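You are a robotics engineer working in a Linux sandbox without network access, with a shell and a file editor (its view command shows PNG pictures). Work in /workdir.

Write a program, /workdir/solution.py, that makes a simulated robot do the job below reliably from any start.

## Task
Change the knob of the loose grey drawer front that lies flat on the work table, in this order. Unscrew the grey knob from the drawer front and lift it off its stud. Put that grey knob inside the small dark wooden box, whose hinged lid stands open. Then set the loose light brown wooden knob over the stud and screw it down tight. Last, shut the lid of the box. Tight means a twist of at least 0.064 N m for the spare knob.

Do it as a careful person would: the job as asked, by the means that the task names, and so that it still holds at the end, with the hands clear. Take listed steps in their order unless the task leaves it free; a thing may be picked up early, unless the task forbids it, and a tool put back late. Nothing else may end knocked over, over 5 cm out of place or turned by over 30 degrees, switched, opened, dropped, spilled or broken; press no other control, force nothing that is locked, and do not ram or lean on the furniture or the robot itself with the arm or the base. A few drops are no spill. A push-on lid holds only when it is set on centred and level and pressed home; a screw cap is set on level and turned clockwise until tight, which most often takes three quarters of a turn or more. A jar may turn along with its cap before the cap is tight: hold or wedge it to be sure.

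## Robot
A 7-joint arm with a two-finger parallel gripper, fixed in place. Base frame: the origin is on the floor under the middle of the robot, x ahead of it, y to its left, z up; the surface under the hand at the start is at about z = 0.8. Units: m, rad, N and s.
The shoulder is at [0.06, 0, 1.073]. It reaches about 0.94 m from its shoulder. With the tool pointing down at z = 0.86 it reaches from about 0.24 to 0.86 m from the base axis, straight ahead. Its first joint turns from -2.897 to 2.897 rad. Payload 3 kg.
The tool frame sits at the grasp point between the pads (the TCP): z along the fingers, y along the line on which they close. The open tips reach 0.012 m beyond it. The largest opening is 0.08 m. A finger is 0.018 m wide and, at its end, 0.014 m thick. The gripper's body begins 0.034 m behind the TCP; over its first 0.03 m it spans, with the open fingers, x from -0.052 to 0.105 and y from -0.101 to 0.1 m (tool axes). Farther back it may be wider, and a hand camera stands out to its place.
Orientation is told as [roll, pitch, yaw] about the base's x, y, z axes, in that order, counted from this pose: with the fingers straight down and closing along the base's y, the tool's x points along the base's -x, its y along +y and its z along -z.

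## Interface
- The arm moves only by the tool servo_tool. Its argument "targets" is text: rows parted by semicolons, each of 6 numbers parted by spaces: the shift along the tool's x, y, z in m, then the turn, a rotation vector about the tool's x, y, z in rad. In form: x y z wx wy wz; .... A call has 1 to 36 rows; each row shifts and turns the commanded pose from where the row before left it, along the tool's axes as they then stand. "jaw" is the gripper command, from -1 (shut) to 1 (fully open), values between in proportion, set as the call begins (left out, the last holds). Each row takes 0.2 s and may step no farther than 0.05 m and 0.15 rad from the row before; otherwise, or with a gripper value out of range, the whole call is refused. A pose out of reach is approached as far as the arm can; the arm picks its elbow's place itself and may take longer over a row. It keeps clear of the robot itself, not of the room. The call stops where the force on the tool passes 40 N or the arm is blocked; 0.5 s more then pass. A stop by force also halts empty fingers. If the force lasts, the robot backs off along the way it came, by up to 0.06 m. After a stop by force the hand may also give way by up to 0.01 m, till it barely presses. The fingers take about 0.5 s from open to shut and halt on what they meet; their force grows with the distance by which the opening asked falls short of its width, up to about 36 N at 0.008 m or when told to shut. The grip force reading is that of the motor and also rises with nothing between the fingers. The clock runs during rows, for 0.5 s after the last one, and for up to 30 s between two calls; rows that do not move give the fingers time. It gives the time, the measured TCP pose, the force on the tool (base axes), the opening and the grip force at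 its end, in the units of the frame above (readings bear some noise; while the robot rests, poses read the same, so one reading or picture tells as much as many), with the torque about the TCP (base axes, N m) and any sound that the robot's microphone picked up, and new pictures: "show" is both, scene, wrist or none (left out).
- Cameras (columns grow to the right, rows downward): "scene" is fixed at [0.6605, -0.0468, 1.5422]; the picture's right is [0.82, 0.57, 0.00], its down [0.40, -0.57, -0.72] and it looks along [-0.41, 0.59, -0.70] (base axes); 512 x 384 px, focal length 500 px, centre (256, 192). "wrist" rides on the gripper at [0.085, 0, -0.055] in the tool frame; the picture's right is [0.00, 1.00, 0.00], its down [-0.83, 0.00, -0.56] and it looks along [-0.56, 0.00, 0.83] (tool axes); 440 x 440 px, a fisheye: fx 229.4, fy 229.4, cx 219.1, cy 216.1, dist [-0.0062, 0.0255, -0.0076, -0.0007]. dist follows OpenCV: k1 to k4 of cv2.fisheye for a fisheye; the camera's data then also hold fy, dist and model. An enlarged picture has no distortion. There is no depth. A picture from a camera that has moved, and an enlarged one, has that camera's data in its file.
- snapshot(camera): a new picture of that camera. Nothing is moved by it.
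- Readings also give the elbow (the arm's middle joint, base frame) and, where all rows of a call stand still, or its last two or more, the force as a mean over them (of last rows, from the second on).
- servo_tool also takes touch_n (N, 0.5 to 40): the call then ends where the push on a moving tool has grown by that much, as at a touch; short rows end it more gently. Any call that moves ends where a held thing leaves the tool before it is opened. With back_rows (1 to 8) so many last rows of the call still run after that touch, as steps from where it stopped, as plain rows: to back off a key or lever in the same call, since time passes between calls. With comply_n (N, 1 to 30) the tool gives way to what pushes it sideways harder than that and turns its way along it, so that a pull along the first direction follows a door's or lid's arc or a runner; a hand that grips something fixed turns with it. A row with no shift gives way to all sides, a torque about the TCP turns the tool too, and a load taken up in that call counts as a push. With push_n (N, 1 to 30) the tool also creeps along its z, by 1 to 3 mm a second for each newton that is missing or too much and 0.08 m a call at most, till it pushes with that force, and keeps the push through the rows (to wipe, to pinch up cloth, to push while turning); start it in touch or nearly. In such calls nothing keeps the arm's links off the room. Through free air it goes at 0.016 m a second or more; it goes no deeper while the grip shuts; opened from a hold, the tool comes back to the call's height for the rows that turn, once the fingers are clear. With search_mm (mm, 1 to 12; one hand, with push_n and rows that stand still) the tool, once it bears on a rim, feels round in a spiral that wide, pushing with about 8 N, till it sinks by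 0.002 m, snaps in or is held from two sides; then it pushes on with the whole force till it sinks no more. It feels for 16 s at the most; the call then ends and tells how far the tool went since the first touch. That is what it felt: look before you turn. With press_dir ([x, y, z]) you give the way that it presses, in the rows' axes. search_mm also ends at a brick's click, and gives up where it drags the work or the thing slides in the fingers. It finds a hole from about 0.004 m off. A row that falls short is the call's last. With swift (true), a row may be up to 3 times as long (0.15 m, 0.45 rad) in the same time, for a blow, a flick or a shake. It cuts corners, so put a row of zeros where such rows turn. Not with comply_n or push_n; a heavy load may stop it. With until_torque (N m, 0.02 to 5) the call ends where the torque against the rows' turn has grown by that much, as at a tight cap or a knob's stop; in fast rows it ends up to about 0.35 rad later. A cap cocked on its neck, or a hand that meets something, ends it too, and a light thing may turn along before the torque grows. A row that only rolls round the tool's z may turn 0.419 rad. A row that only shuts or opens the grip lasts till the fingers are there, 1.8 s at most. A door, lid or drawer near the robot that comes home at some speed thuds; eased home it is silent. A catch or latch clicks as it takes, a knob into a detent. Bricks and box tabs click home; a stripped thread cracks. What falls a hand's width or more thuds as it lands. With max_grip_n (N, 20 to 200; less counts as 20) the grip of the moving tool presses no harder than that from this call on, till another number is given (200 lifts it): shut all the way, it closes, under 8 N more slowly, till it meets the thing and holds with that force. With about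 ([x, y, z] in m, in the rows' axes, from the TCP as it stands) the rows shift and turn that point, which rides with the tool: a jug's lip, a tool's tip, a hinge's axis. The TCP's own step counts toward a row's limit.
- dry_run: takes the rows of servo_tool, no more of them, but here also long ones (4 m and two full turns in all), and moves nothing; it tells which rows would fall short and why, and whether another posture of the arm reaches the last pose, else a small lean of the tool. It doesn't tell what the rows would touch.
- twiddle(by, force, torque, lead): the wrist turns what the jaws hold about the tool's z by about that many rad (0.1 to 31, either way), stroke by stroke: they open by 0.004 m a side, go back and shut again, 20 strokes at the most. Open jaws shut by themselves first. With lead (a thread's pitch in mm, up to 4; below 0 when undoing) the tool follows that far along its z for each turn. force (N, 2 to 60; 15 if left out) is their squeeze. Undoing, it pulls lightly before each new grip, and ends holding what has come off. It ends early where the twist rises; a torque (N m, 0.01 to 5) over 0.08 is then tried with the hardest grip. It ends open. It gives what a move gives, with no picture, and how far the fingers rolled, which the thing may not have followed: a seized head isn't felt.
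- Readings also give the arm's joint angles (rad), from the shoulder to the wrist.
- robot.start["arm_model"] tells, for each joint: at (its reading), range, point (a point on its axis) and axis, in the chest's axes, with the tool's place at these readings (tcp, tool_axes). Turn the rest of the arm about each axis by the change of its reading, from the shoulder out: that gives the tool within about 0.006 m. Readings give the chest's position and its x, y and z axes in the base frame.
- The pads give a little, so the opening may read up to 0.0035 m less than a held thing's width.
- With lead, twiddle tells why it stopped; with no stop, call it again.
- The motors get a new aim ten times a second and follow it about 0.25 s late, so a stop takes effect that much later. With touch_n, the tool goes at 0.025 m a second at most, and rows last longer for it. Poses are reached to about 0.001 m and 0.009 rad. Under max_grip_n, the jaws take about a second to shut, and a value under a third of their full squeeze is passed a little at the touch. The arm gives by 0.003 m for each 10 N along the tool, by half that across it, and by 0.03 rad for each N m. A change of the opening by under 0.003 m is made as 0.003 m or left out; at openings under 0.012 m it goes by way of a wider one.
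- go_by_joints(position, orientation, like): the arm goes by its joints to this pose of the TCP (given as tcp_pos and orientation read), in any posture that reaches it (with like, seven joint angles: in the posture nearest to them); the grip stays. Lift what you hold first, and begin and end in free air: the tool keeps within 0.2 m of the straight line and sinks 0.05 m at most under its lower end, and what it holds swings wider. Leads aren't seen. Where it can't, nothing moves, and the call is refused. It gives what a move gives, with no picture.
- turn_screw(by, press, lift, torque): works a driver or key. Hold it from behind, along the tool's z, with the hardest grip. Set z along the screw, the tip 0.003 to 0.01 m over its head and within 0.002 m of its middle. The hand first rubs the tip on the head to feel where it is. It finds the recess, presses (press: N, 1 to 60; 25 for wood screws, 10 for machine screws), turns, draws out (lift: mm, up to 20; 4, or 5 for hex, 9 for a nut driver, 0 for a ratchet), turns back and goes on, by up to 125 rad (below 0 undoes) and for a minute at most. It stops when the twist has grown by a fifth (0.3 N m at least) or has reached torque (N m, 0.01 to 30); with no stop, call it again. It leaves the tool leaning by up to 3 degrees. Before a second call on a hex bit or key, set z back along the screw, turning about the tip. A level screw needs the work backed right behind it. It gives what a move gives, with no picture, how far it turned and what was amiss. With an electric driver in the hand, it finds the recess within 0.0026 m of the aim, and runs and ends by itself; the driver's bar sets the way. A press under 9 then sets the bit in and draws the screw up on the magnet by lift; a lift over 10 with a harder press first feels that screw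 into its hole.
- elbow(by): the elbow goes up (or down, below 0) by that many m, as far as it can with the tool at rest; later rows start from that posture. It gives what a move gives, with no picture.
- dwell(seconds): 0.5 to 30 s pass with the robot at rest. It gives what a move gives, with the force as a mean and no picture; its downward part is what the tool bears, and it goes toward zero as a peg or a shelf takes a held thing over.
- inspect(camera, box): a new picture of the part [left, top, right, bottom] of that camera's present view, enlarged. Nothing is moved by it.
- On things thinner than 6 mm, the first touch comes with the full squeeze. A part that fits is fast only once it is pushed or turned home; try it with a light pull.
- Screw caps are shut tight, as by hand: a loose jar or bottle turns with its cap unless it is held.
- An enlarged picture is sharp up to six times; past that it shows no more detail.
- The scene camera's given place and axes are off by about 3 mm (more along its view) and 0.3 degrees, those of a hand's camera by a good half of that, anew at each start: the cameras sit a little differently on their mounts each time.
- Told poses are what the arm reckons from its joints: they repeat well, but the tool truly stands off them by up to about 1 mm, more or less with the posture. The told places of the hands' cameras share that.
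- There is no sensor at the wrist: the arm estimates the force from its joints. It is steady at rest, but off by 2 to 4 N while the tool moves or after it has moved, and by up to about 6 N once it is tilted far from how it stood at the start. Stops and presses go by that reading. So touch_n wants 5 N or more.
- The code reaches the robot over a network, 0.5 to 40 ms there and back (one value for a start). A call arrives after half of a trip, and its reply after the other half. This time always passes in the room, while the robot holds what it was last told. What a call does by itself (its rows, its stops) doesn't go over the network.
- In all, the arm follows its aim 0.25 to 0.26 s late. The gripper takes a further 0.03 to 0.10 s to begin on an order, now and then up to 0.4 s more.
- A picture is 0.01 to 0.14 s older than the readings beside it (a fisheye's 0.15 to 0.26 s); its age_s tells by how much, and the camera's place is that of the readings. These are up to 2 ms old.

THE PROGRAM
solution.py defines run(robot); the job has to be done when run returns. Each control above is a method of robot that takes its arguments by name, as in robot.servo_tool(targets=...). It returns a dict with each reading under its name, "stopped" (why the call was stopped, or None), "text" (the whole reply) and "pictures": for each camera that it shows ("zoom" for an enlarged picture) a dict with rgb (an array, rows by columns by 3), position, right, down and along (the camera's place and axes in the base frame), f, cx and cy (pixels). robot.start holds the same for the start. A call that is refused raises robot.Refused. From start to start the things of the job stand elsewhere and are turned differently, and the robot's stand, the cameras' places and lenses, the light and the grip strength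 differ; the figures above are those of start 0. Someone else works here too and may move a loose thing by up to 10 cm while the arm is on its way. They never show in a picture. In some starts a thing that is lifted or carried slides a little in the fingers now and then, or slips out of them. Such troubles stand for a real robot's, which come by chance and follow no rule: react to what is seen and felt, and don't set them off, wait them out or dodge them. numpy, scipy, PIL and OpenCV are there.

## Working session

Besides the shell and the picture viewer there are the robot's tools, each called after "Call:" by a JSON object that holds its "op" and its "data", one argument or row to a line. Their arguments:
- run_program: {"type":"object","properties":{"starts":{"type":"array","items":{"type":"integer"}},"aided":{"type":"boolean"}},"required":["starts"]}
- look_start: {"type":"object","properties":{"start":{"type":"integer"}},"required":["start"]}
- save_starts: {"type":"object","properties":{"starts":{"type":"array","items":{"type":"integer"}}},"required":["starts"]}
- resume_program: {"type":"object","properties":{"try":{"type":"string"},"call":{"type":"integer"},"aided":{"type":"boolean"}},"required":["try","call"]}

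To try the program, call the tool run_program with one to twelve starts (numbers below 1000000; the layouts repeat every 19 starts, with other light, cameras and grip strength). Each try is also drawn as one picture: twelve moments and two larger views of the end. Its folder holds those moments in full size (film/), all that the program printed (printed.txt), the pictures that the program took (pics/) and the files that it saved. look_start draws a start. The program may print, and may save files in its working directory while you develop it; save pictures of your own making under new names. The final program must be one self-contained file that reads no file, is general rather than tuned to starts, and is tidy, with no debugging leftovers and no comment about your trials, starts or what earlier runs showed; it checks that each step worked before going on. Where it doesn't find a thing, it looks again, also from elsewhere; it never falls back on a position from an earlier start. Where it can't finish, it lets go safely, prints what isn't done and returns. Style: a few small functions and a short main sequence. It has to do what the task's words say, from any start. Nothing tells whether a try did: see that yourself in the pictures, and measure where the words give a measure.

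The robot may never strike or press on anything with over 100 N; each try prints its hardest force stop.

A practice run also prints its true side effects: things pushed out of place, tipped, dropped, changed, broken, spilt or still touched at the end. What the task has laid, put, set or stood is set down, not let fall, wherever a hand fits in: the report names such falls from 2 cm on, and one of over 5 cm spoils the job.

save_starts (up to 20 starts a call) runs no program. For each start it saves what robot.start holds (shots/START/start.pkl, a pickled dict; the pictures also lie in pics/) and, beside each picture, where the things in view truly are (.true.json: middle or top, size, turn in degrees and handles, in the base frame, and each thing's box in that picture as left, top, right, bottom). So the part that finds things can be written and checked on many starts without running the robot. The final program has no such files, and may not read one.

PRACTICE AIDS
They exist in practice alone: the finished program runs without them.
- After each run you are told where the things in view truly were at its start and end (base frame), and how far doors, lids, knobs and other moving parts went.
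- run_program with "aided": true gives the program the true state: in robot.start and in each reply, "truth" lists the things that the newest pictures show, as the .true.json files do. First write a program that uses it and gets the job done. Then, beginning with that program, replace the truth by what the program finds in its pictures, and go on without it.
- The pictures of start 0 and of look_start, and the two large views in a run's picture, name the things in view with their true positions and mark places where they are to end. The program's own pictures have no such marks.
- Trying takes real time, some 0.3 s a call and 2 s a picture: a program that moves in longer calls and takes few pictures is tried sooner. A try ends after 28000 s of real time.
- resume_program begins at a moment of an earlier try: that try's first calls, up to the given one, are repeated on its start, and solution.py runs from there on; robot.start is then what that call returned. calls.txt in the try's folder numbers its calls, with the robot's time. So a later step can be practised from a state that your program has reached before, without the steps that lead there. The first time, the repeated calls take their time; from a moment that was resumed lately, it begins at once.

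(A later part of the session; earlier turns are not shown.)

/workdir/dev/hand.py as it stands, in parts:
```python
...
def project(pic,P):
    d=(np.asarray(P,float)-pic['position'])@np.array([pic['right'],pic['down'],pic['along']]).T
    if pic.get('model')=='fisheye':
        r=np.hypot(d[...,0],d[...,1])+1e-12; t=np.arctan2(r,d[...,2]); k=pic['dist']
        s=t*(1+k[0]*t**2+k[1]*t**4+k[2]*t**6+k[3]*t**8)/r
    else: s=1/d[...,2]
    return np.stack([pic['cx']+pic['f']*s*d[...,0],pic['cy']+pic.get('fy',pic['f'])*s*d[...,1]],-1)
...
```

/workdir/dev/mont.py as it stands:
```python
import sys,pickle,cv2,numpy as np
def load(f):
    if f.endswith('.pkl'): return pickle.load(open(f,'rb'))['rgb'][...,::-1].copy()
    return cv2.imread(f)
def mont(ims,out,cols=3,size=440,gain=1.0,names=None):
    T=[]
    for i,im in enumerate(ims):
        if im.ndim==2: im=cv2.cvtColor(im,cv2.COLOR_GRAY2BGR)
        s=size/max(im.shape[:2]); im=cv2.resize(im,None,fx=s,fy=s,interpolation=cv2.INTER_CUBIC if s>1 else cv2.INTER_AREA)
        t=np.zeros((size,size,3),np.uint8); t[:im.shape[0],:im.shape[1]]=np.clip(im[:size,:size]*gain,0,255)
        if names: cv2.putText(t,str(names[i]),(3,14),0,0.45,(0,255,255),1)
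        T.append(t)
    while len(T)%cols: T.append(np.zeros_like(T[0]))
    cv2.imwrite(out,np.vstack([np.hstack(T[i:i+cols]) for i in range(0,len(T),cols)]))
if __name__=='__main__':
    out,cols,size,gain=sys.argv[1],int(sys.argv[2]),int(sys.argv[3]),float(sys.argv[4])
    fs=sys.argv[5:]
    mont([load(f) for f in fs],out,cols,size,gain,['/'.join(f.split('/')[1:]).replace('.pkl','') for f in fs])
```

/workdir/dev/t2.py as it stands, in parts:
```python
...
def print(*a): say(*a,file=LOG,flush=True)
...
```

Call:
{"op": "resume_program", "data": {
  "try": "006_start0",
  "call": 404,
  "aided": true
}}

```text
start 0: the program ran to its end; ended at 656 s after 70 calls; force stops 0; side effects: knob is still touched; picture: runs/012_start0/film.png
truly, at the start (base frame, m): spare drawer front middle [0.251, 0.583, 0.82], turned 135.0 degrees; wooden knob middle [0.251, 0.583, 0.845], turned 135.0 degrees; keepsake box middle [0.518, 0.392, 0.837], turned 55.0 degrees; keepsake box lid middle [0.464, 0.43, 0.925], turned to 100.0 degrees (shut 0.0, open 100.0); linen spray bottle trigger middle [0.495, 0.707, 0.98], turned to -0.0 degrees (shut 0.0, open 20.0)
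truly, at the end (base frame, m): spare drawer front middle [0.25, 0.582, 0.82], turned 121.0 degrees; wooden knob middle [0.53, 0.384, 0.825], turned -112.0 degrees; keepsake box middle [0.518, 0.392, 0.837], turned 55.0 degrees; keepsake box lid middle [0.464, 0.43, 0.925], turned to 100.0 degrees (shut 0.0, open 100.0); spare knob middle [0.25, 0.582, 0.845], turned -170.0 degrees; cleaning sponge middle [0.29, 0.771, 0.816]; linen spray bottle trigger middle [0.495, 0.707, 0.98], turned to -0.0 degrees (shut 0.0, open 20.0); linen spray bottle middle [0.516, 0.728, 0.912], turned 45.0 degrees; desk fan speed dial middle [0.385, 0.873, 0.847], turned to 0.0 degrees (shut 0.0, open 120.0); pressing mat middle [0.039, 0.902, 0.806], turned 45.0 degrees; desk fan middle [0.435, 0.923, 0.999], turned -45.0 degrees; linen dresser mat middle [0.039, 0.904, 0.813], its own corners [[0.044, 0.668, 0.815], [0.257, 0.875, 0.813], [0.037, 1.117, 0.815], [-0.176, 0.912, 0.813]], 100% lying open; desk fan vanes middle [0.406, 0.893, 1.065], turned to 0.0 degrees (shut 0.0, open 180.0); paint brush middle [0.661, 0.562, 0.808], turned 133.0 degrees; surface cleaner bottle trigger middle [0.589, 0.773, 1.025], turned to -0.0 degrees (shut 0.0, open 20.0); wood chip middle [0.611, 0.364, 0.802], turned 150.0 degrees
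truly, parts that move: keepsake box lid turns from 0 (shut) to 100 (open) degrees: 100 at the start, 100 to 100 on the way, 100 at the end; linen spray bottle trigger turns from 0 (shut) to 20 (open) degrees: -0 at the start, -0 to -0 on the way, -0 at the end; desk fan speed dial turns from 0 (shut) to 120 (open) degrees: 0 at the start, 0 to 0 on the way, 0 at the end; desk fan vanes turns from 0 (shut) to 180 (open) degrees: 0 at the start, 0 to 0 on the way, 0 at the end; surface cleaner bottle trigger turns from 0 (shut) to 20 (open) degrees: -0 at the start, -0 to -0 on the way, -0 at the end
83, 0.845] -164.0 [] 
  slow yaw -1.843 Fz 3.7 tq 0.36 g 20.9 front 134.0 knob [0.251, 0.583, 0.845] -165.0 [] 
  slow yaw -1.964 Fz 3.4 tq 0.36 g 20.4 front 134.0 knob [0.251, 0.583, 0.845] -165.0 [] 
  slow yaw -2.075 Fz 4.0 tq 0.3 g 20.4 front 134.0 knob [0.251, 0.583, 0.845] -165.0 [] 
  slow yaw -2.196 Fz 3.6 tq 0.35 g 22.0 front 134.0 knob [0.251, 0.583, 0.845] -165.0 [] 
  fast yaw -3.0 Fz 3.1 tq 0.47 g 17.2 front 130.0 knob [0.251, 0.583, 0.845] -169.0 [] 
open yaw -1.724 Fz -0.3 tq 0.01 g 0.0 front 130.0 knob [0.251, 0.583, 0.845] -169.0 [] 
pressed 20 0.003 yaw -1.726 Fz 7.0 tq 0.05 g 21.0 front 130.0 knob [0.251, 0.583, 0.845] -169.0 [] 
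  slow yaw -1.833 Fz 4.7 tq 0.35 g 21.7 front 130.0 knob [0.251, 0.583, 0.845] -169.0 [] 
  slow yaw -1.965 Fz 2.9 tq 0.25 g 21.2 front 130.0 knob [0.251, 0.583, 0.845] -169.0 [] 
  slow yaw -2.077 Fz 5.1 tq 0.52 g 20.9 front 130.0 knob [0.251, 0.583, 0.845] -169.0 [] 
  slow yaw -2.195 Fz 5.8 tq 0.42 g 21.5 front 130.0 knob [0.251, 0.583, 0.845] -169.0 [] 
  fast yaw -3.004 Fz 4.0 tq 0.24 g 17.4 front 128.0 knob [0.25, 0.583, 0.845] -171.0 [] 
open yaw -1.726 Fz -0.1 tq -0.06 g 0.0 front 128.0 knob [0.25, 0.583, 0.845] -171.0 [] 
pressed 36 0.005 yaw -1.726 Fz 11.6 tq -0.02 g 36.6 front 128.0 knob [0.251, 0.583, 0.845] -171.0 [] 
  slow yaw -1.831 Fz 10.1 tq 0.64 g 36.0 front 128.0 knob [0.251, 0.583, 0.845] -172.0 [] 
  slow yaw -1.957 Fz 8.1 tq 0.37 g 36.9 front 127.0 knob [0.251, 0.583, 0.845] -171.0 [] 
  slow yaw -2.077 Fz 8.1 tq 0.58 g 35.7 front 127.0 knob [0.251, 0.583, 0.845] -171.0 [] 
  slow yaw -2.183 Fz 7.5 tq 0.7 g 35.9 front 126.0 knob [0.25, 0.583, 0.845] -173.0 [] 
  fast yaw -2.998 Fz 4.8 tq 0.29 g 35.6 front 124.0 knob [0.249, 0.584, 0.845] -175.0 [] 
open yaw -1.724 Fz 1.0 tq -0.02 g 0.1 front 124.0 knob [0.249, 0.584, 0.845] -175.0 [] 
  undo yaw -1.637 Fz 2.4 tq -0.06 g 17.9 front 124.0 knob [0.251, 0.583, 0.845] -170.0 [] 
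  undo yaw -1.533 Fz 2.7 tq -0.14 g 17.9 front 124.0 knob [0.251, 0.583, 0.845] -164.0 [] 
  undo yaw -1.433 Fz 5.1 tq -0.08 g 18.1 front 124.0 knob [0.251, 0.583, 0.845] -158.0 [] 
  undo yaw -1.328 Fz 2.4 tq -0.19 g 18.0 front 124.0 knob [0.251, 0.583, 0.845] -152.0 [] 
  undo yaw -1.23 Fz 0.8 tq 0.14 g 17.3 front 124.0 knob [0.251, 0.583, 0.845] -147.0 [] 
  undo yaw -1.133 Fz 3.6 tq 0.17 g 17.6 front 124.0 knob [0.251, 0.583, 0.845] -141.0 [] 
  redo fast yaw -2.311 Fz 0.6 tq 0.07 g 19.9 front 121.0 knob [0.25, 0.582, 0.845] -170.0 [] stopped in row 5: the torque g
```

```bash
cd /workdir && cat runs/012_start0/printed.txt
```

```text
start yaw -1.73 Fz 0.5 tq -0.08 g 0.2 front 134.0 knob [0.251, 0.583, 0.845] -164.0 [] 
pressed 20 0.0015 yaw -1.731 Fz 5.1 tq -0.09 g 17.4 front 134.0 knob [0.251, 0.583, 0.845] -164.0 [] 
  slow yaw -1.843 Fz 3.7 tq 0.36 g 20.9 front 134.0 knob [0.251, 0.583, 0.845] -165.0 [] 
  slow yaw -1.964 Fz 3.4 tq 0.36 g 20.4 front 134.0 knob [0.251, 0.583, 0.845] -165.0 [] 
  slow yaw -2.075 Fz 4.0 tq 0.3 g 20.4 front 134.0 knob [0.251, 0.583, 0.845] -165.0 [] 
  slow yaw -2.196 Fz 3.6 tq 0.35 g 22.0 front 134.0 knob [0.251, 0.583, 0.845] -165.0 [] 
  fast yaw -3.0 Fz 3.1 tq 0.47 g 17.2 front 130.0 knob [0.251, 0.583, 0.845] -169.0 [] 
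open yaw -1.724 Fz -0.3 tq 0.01 g 0.0 front 130.0 knob [0.251, 0.583, 0.845] -169.0 [] 
pressed 20 0.003 yaw -1.726 Fz 7.0 tq 0.05 g 21.0 front 130.0 knob [0.251, 0.583, 0.845] -169.0 [] 
  slow yaw -1.833 Fz 4.7 tq 0.35 g 21.7 front 130.0 knob [0.251, 0.583, 0.845] -169.0 [] 
  slow yaw -1.965 Fz 2.9 tq 0.25 g 21.2 front 130.0 knob [0.251, 0.583, 0.845] -169.0 [] 
  slow yaw -2.077 Fz 5.1 tq 0.52 g 20.9 front 130.0 knob [0.251, 0.583, 0.845] -169.0 [] 
  slow yaw -2.195 Fz 5.8 tq 0.42 g 21.5 front 130.0 knob [0.251, 0.583, 0.845] -169.0 [] 
  fast yaw -3.004 Fz 4.0 tq 0.24 g 17.4 front 128.0 knob [0.25, 0.583, 0.845] -171.0 [] 
open yaw -1.726 Fz -0.1 tq -0.06 g 0.0 front 128.0 knob [0.25, 0.583, 0.845] -171.0 [] 
pressed 36 0.005 yaw -1.726 Fz 11.6 tq -0.02 g 36.6 front 128.0 knob [0.251, 0.583, 0.845] -171.0 [] 
  slow yaw -1.831 Fz 10.1 tq 0.64 g 36.0 front 128.0 knob [0.251, 0.583, 0.845] -172.0 [] 
  slow yaw -1.957 Fz 8.1 tq 0.37 g 36.9 front 127.0 knob [0.251, 0.583, 0.845] -171.0 [] 
  slow yaw -2.077 Fz 8.1 tq 0.58 g 35.7 front 127.0 knob [0.251, 0.583, 0.845] -171.0 [] 
  slow yaw -2.183 Fz 7.5 tq 0.7 g 35.9 front 126.0 knob [0.25, 0.583, 0.845] -173.0 [] 
  fast yaw -2.998 Fz 4.8 tq 0.29 g 35.6 front 124.0 knob [0.249, 0.584, 0.845] -175.0 [] 
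open yaw -1.724 Fz 1.0 tq -0.02 g 0.1 front 124.0 knob [0.249, 0.584, 0.845] -175.0 [] 
  undo yaw -1.637 Fz 2.4 tq -0.06 g 17.9 front 124.0 knob [0.251, 0.583, 0.845] -170.0 [] 
  undo yaw -1.533 Fz 2.7 tq -0.14 g 17.9 front 124.0 knob [0.251, 0.583, 0.845] -164.0 [] 
  undo yaw -1.433 Fz 5.1 tq -0.08 g 18.1 front 124.0 knob [0.251, 0.583, 0.845] -158.0 [] 
  undo yaw -1.328 Fz 2.4 tq -0.19 g 18.0 front 124.0 knob [0.251, 0.583, 0.845] -152.0 [] 
  undo yaw -1.23 Fz 0.8 tq 0.14 g 17.3 front 124.0 knob [0.251, 0.583, 0.845] -147.0 [] 
  undo yaw -1.133 Fz 3.6 tq 0.17 g 17.6 front 124.0 knob [0.251, 0.583, 0.845] -141.0 [] 
  redo fast yaw -2.311 Fz 0.6 tq 0.07 g 19.9 front 121.0 knob [0.25, 0.582, 0.845] -170.0 [] stopped in row 5: the torque g
```

```bash
cd /workdir && cat > dev/see0.py <<'E'
import sys; sys.path.insert(0,'dev')
import cv2,numpy as np,pickle
from scipy.spatial.transform import Rotation
from scipy.optimize import minimize
from scipy.ndimage import map_coordinates
from hand import project
from mont import mont
L=lambda f: pickle.load(open(f,'rb'))
def lathe(profile,n=48):
    a=np.linspace(0,2*np.pi,n,endpoint=False)
    return np.array([(r*np.cos(t),r*np.sin(t),h) for r,h in profile for t in a])
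def outline(view,parts):
    hulls=[]
    for part in parts:
        px=project(view,part); o=cv2.convexHull(px.astype(np.float32),returnPoints=False)[:,0]; o=np.r_[o,o[0]]
        side=np.diff(px[o],axis=0); length=np.linalg.norm(side,axis=1)
        n=side[:,::-1]*[1,-1]/length[:,None]
        hulls.append((part[o],n,(n*px[o[1:]]).sum(1),np.r_[0,length.cumsum()]))
    P,N=[],[]
    for i,(c,n,_,run) in enumerate(hulls):
        at=np.arange(1,run[-1],3.); p=np.stack([np.interp(at,run,x) for x in c.T],1); px=project(view,p)
        keep=np.ones(len(at),bool)
        for j,(_,m,off,_) in enumerate(hulls):
            if j!=i: keep&=(px@m.T-off).max(1)>1
        P.append(p[keep]); N.append(n[np.searchsorted(run,at)-1][keep])
    return np.vstack(P),np.vstack(N)
if __name__=='__main__':
    head=[(.008,.011),(.0165,.019),(.0175,.022),(.0175,.026),(.014,.0315),(.005,.035)]; foot=[(.011,0),(.008,.011)]
    ims=[]
    for f in ['1/k4z','18/k5z','18/k1z','1/k2z','5/k5z','18/g2z']:
        p=L(f'runs/010_start{f}.pkl'); c=np.array(p['truth']['spare knob' if 'k' in f else 'wooden knob']['centre']); print(f,c,p['truth']['spare knob']['size'],p['truth']['spare knob']['tilt'])
        parts=[lathe(x)+c-[0,0,.0175] for x in (head,foot)]
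        P,N=outline(p,parts); im=cv2.resize(p['rgb'][...,::-1],None,fx=2,fy=2,interpolation=cv2.INTER_CUBIC)
        for u,v in project(p,P): cv2.circle(im,(int(u*2+.5),int(v*2+.5)),1,(0,255,0),-1)
        ims.append(im[100:780,100:780])
    mont(ims,'pics/m.png',3,520,1.2)
E
python3 dev/see0.py; python3 - <<'E'
import pickle
p=pickle.load(open('/workdir/runs/010_start1/k4z.pkl','rb'))
print({k:v for k,v in p.items() if k not in('rgb','truth')})
p=pickle.load(open('/workdir/runs/010_start1/k4.pkl','rb'))
print({k:v for k,v in p.items() if k not in('rgb','truth')})
E
```

```text
1/k4z [0.437 0.692 0.881] [0.036, 0.035, 0.035] 0
18/k5z [0.286 0.689 0.893] [0.036, 0.035, 0.035] 0
18/k1z [0.474 0.728 0.817] [0.036, 0.035, 0.035] 0
1/k2z [0.438 0.693 0.817] [0.036, 0.035, 0.035] 0
5/k5z [0.251 0.654 0.894] [0.036, 0.035, 0.035] 0
18/g2z [0.287 0.689 0.845] [0.036, 0.035, 0.035] 0
{'position': array([0.3971, 0.6194, 0.949 ]), 'right': array([-0.8747,  0.4848, -0.0054]), 'down': array([0.3982, 0.7246, 0.5625]), 'along': array([ 0.2766,  0.49  , -0.8267]), 'f': 565.2, 'cx': 215.4, 'cy': 19.0, 'age_s': 0.191, 'tcp': array([0.4374, 0.6931, 0.8933]), 'axes': array([[-4.84504212e-01, -8.74784992e-01,  2.62436285e-03],
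       [-8.74788928e-01,  4.84502031e-01, -1.45351045e-03],
       [-4.33680869e-19, -2.99999550e-03, -9.99995500e-01]]), 'width': 0.0346}
{'position': array([0.3971, 0.6194, 0.949 ]), 'right': array([-0.8747,  0.4848, -0.0054]), 'down': array([0.3982, 0.7245, 0.5626]), 'along': array([ 0.2766,  0.49  , -0.8267]), 'f': 229.4, 'cx': 219.1, 'cy': 216.1, 'fy': 229.4, 'dist': array([-0.0062,  0.0255, -0.0076, -0.0007]), 'model': 'fisheye', 'age_s': 0.194, 'tcp': array([0.4374, 0.6931, 0.8933]), 'axes': array([[-4.84504212e-01, -8.74784992e-01,  2.62436285e-03],
       [-8.74788928e-01,  4.84502031e-01, -1.45351045e-03],
       [-4.33680869e-19, -2.99999550e-03, -9.99995500e-01]]), 'width': 0.0346}
```

View /workdir/pics/m.png

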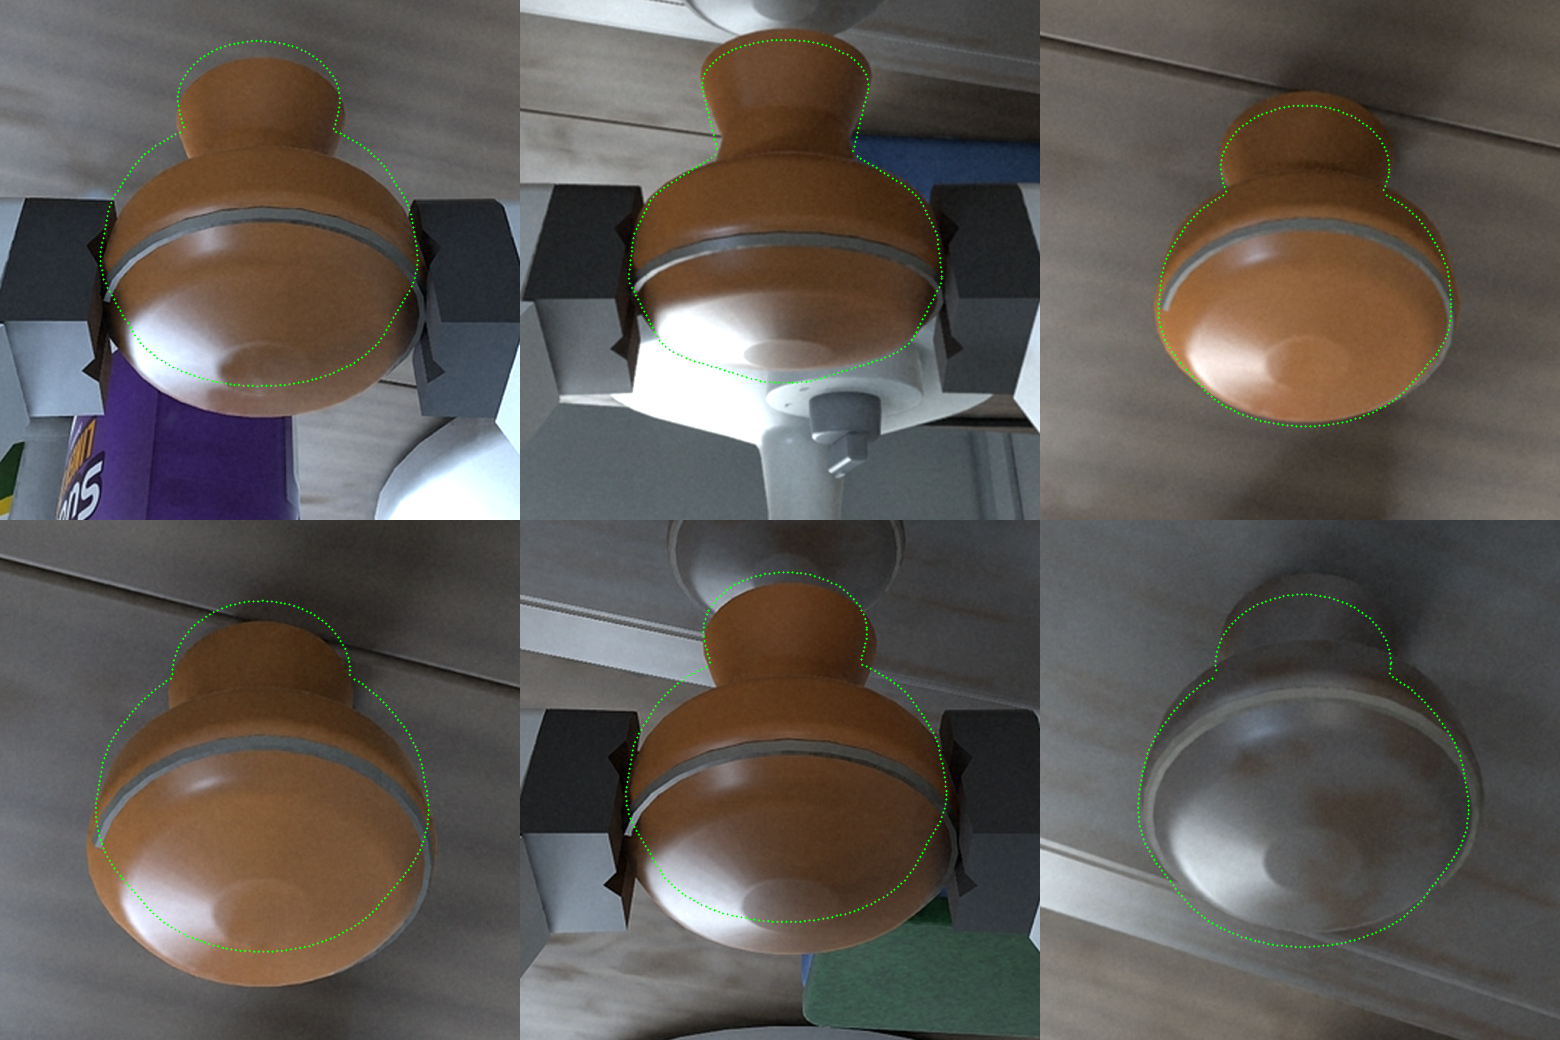

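```bash
cd /workdir && cat > dev/prof.py <<'E'
from see0 import *
from scipy.optimize import least_squares
fs=[f'{s}/{k}' for s in (1,5,18) for k in ('k1z','k2z','k4z','k5z')]
pics=[L(f'runs/010_start{f}.pkl') for f in fs]
C=[np.array(p['truth']['spare knob']['centre'])-[0,0,.0175] for p in pics]
for p in pics: p['F']=cv2.GaussianBlur(np.log(p['rgb'].astype(np.float32)+10),(0,0),1.2)
def shape(q):
    head=[(q[1],q[2]),(q[3],q[4]),(.0175,q[5]),(.0175,q[6]),(q[7],q[8]),(q[9],q[10]),(q[11],q[12])]; foot=[(q[0],0),(q[0],.001),(q[1],q[2])]
    return [lathe(head),lathe(foot)]
def resp(p,px,n,R):
    d=np.arange(-R-1,R+1.01,.5); X=px[:,None]+d[None,:,None]*n[:,None]
    I=cv2.remap(p['F'],X[...,0].astype(np.float32),X[...,1].astype(np.float32),cv2.INTER_LINEAR)
    g=I[:,4:]-I[:,:-4]; g=g-0.6*g.mean(2,keepdims=True); return d[2:-2],np.linalg.norm(g,axis=2)
q=np.array([.0115,.008,.010,.0160,.017,.021,.026,.0155,.0295,.011,.033,.005,.035]); off=np.zeros((len(pics),3))
rng=np.random.default_rng(0)
for i,p in enumerate(pics):
    for R,sp in[(30,.004),(12,.0015),(6,.0006)]:
        P,N=outline(p,[x+C[i]+off[i] for x in shape(q)]); px=project(p,P); d,e=resp(p,px,N,R); e=e/(e.max(1,keepdims=True)+.05)
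        J=np.stack([((project(p,P+v*1e-4)-px)*N).sum(1)/1e-4 for v in np.eye(3)],1); m=np.zeros(3); s=np.full(3,sp/2)
        for it in range(6):
            D=m+s*rng.standard_normal((1500,3)); k=np.clip(np.round((D@J.T+R)*2).astype(int),0,len(d)-1); sc=e[np.arange(len(P)),k].mean(1); b=D[np.argsort(-sc)[:40]]; m=b.mean(0); s=b.std(0)*1.2
        off[i]+=m
for rnd in range(4):
    E=[]
    for i,p in enumerate(pics):
        P,N=outline(p,[x+C[i]+off[i] for x in shape(q)]); px=project(p,P); d,e=resp(p,px,N,[5,4,3,3][rnd]); k=e.argmax(1); ok=(e.max(1)>.06)&(k>0)&(k<len(d)-1); E.append((px+d[k,None]*N)[ok])
    def res(x):
        r=[(x[:13]-q0)*300]
        S=shape(x[:13])
        for i,p in enumerate(pics):
            D=[]
            for part in S:
                px=project(p,part+C[i]+x[13+3*i:16+3*i]); o=cv2.convexHull(px.astype(np.float32),returnPoints=False)[:,0]; o=np.r_[o,o[0]]
                side=np.diff(px[o],axis=0); n=side[:,::-1]*[1,-1]/np.linalg.norm(side,axis=1)[:,None]; D.append((E[i]@n.T-(n*px[o[1:]]).sum(1)).max(1))
            r.append(np.min(D,0))
        return np.concatenate(r)
    q0=q.copy(); s=least_squares(res,np.r_[q,off.ravel()],loss='cauchy',f_scale=.7,diff_step=None,x_scale=1e-3,max_nfev=15); q=s.x[:13]; off=s.x[13:].reshape(-1,3)
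    print((q*1000).round(2),np.median(abs(s.fun)))
ims=[]
for i,p in enumerate(pics):
    print(fs[i],(p['axes'].T@off[i]*1000).round(1))
    P,N=outline(p,[x+C[i]+off[i] for x in shape(q)]); im=cv2.resize(p['rgb'][...,::-1],None,fx=2,fy=2,interpolation=cv2.INTER_CUBIC)
    for u,v in project(p,P): cv2.circle(im,(int(u*2+1),int(v*2+1)),1,(0,255,0),-1)
    ims.append(im[100:780,100:780])
mont([ims[i] for i in (1,2,6,8,10,11)],'pics/m.png',3,480,1.2)
E
cd dev && sed -i "s#sys.path.insert(0,'dev')#sys.path.insert(0,'/workdir/dev')#" see0.py && cd .. && time python3 dev/prof.py
```

```text
[11.22  7.91  8.89 17.09 20.93 22.23 28.52 14.82 31.82 13.48 32.76  5.
 35.  ] 0.36557820451110956
[11.14  7.53  9.48 17.08 20.98 23.43 28.29 14.82 31.58 13.49 32.54  4.98
 34.91] 0.4172524860645126
[11.09  7.28 10.05 16.98 20.81 24.04 27.99 14.74 31.4  13.38 32.37  5.33
 34.71] 0.42277723792535227
[11.06  7.1  10.56 16.9  20.69 24.16 27.87 14.76 31.29 13.33 32.31  5.14
 34.65] 0.4320121360888862
1/k1z [ 0.1 -0.  -6.1]
1/k2z [-0.2 -0.1 -4. ]
1/k4z [-0.2  0.3 -2.9]
1/k5z [-0.6  0.1 -2.6]
5/k1z [ 2.3  0.6 -7.3]
5/k2z [ 2.1  0.7 -5.6]
5/k4z [ 2.3  0.5 -4. ]
5/k5z [ 1.9  0.5 -4.1]
18/k1z [ 3.1  0.1 -2.7]
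18/k2z [ 3.   0.4 -0.4]
18/k4z [ 3.1  0.1 -0.2]
18/k5z [1.7 0.1 0.2]
real	0m7.573s
user	0m12.763s
sys	0m0.166s
```

View /workdir/pics/m.png

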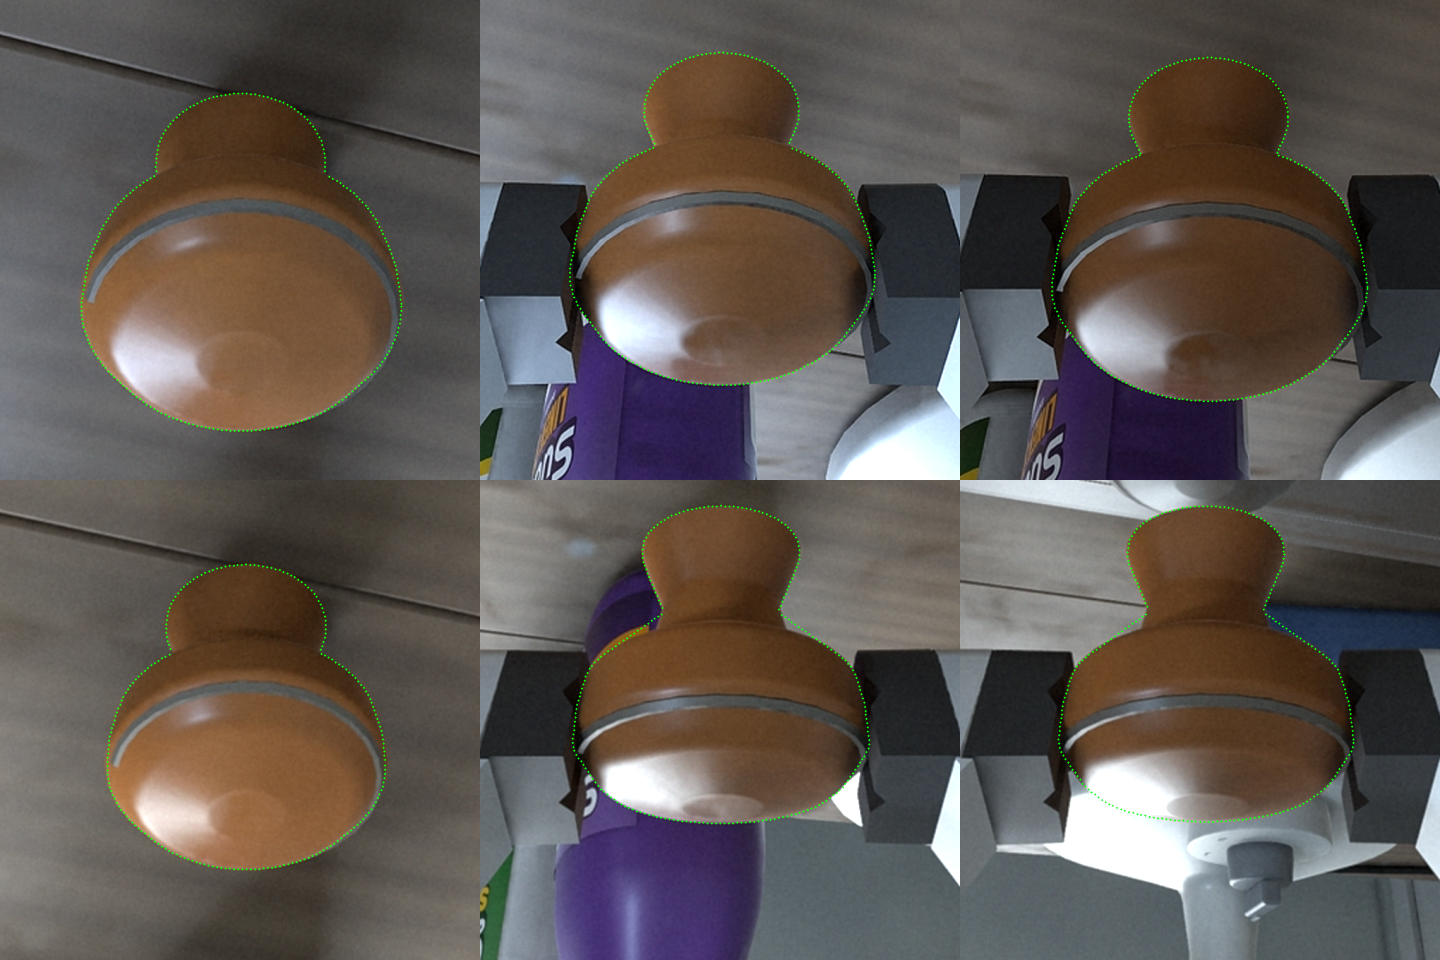

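```bash
cd /workdir && python3 - <<'E'
s=open('dev/prof.py').read()
s=s.replace("""    head=[(q[1],q[2]),(q[3],q[4]),(.0175,q[5]),(.0175,q[6]),(q[7],q[8]),(q[9],q[10]),(q[11],q[12])]; foot=[(q[0],0),(q[0],.001),(q[1],q[2])]
    return [lathe(head),lathe(foot)]""","""    head=[(q[13],q[14]),(q[3],q[4]),(q[15],q[5]),(q[16],q[6]),(q[7],q[8]),(q[9],q[10]),(q[11],q[12])]; foot=[(q[0],0),(q[1],q[2])]; neck=[(q[1],q[2]),(q[13],q[14])]
    return [lathe(head),lathe(foot),lathe(neck)]""")
s=s.replace("q=np.array([.0115,.008,.010,.0160,.017,.021,.026,.0155,.0295,.011,.033,.005,.035])","q=np.array([.0114,.0075,.010,.0170,.021,.0245,.0285,.0152,.032,.0137,.033,.005,.035,.009,.016,.018,.0178])")
s=s.replace("x[:13]","x[:17]").replace("x[13+3*i:16+3*i]","x[17+3*i:20+3*i]").replace("x[13:]","x[17:]").replace("r=[(x[:17]-q0)*300]","o=np.array([p['axes'].T@v for p,v in zip(pics,x[17:].reshape(-1,3))]).reshape(3,4,3); r=[(x[:17]-q0)*300]+[(o-o.mean(1,keepdims=True)).ravel()*1000]*25")
open('dev/prof.py','w').write(s)
E
time python3 dev/prof.py
```

```text
[11.53  8.08  9.49 17.5  21.24 25.3  28.62 15.27 32.21 13.75 33.29  5.
 35.    9.16 14.63 18.14 18.11] 0.2535021828634072
[11.52  8.09  9.48 17.48 21.23 25.07 28.91 15.2  32.21 13.74 33.23  5.
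 35.    9.13 14.56 18.1  17.91] 0.22124919898390016
[11.52  8.1   9.52 17.5  21.25 26.17 28.85 15.21 32.23 13.71 33.28  5.
 35.    9.1  14.46 18.24 17.98] 0.23124111897023278
[11.53  8.11  9.38 17.49 21.24 26.69 28.93 15.22 32.25 13.68 33.32  5.
 35.    9.05 14.42 18.33 17.94] 0.2204739480330819
1/k1z [-3.4 -0.  -0.3]
1/k2z [-3.2 -0.1 -0.3]
1/k4z [-3.1  0.3 -0.2]
1/k5z [-3.4  0.1  0. ]
5/k1z [-1.   0.5 -1.7]
5/k2z [-0.8  0.7 -1.9]
5/k4z [-0.5  0.5 -1.3]
5/k5z [-0.9  0.5 -1.5]
18/k1z [0.1 0.2 3.1]
18/k2z [0.4 0.4 3.4]
18/k4z [0.5 0.1 2.6]
18/k5z [-0.7  0.1  2.8]
real	0m9.314s
user	0m14.476s
sys	0m0.171s
```

View /workdir/pics/m.png

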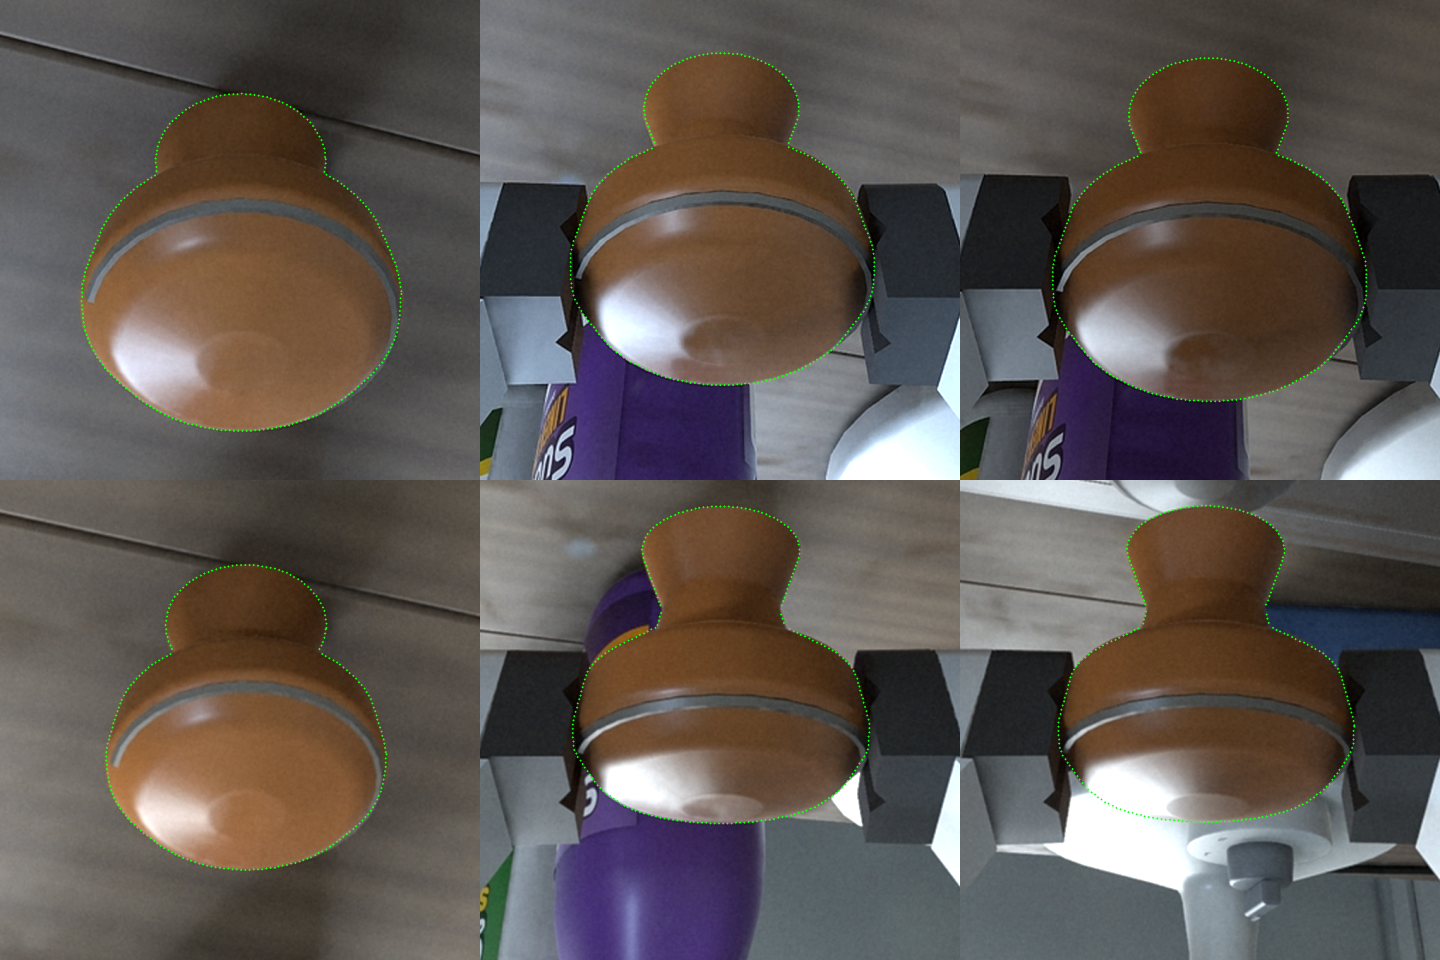

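```bash
cd /workdir && python3 dev/mont.py pics/m.png 4 400 1.4 runs/004_start0/w7z.pkl runs/005_start0/{k5,k5z,k6z}.pkl; python3 - <<'E'
import sys; sys.path.insert(0,'dev')
from see0 import *
np.set_printoptions(precision=2,suppress=True,linewidth=200)
# does the exposure change between wrist pictures of one start?
for s in (1,5,6,18):
    out=[]
    for k in 'w0 g1 g2 b1 b2 k0 k1 k2 l1'.split():
        p=L(f'runs/010_start{s}/{k}.pkl'); T=L(f'runs/010_start{s}/g1.pkl')['truth']; K=np.array(T['wooden knob']['centre']); R=Rotation.from_euler('z',T['wooden knob']['yaw'],degrees=True)
        U=np.random.default_rng(0).uniform(-1,1,(300,3)); P=R.apply(U*[.04,.02,0]+[-.12,-.13,0])+[K[0],K[1],.8]
        uv=project(p,P).round().astype(int); ok=(uv>=0).all(1)&(uv<440).all(1)
        l=np.log(p['rgb'][uv[ok,1],uv[ok,0]]+4.) if ok.sum()>20 else np.full((1,3),np.nan)
        out.append(f"{k}:{np.median(l.mean(1)):.2f}/{np.median(l[:,0]-l[:,2]):.2f}")
    print(s,*out)
E
```

```text
1 w0:4.30/0.02 g1:4.33/0.00 g2:4.50/-0.06 b1:4.13/0.12 b2:4.06/0.12 k0:4.12/0.05 k1:4.13/0.06 k2:4.12/0.06 l1:4.14/0.11
5 w0:4.15/0.14 g1:4.18/0.11 g2:4.27/0.07 b1:3.97/0.22 b2:4.01/0.23 k0:4.09/0.17 k1:4.12/0.18 k2:3.98/0.18 l1:nan/nan
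6 w0:3.91/0.24 g1:3.92/0.24 g2:4.06/0.21 b1:3.76/0.30 b2:3.19/0.37 k0:3.94/0.25 k1:3.97/0.25 k2:3.92/0.25 l1:3.83/0.27
18 w0:4.12/0.15 g1:4.32/0.15 g2:4.44/0.11 b1:4.04/0.24 b2:4.09/0.26 k0:4.07/0.18 k1:4.10/0.17 k2:4.04/0.16 l1:4.07/0.23
```

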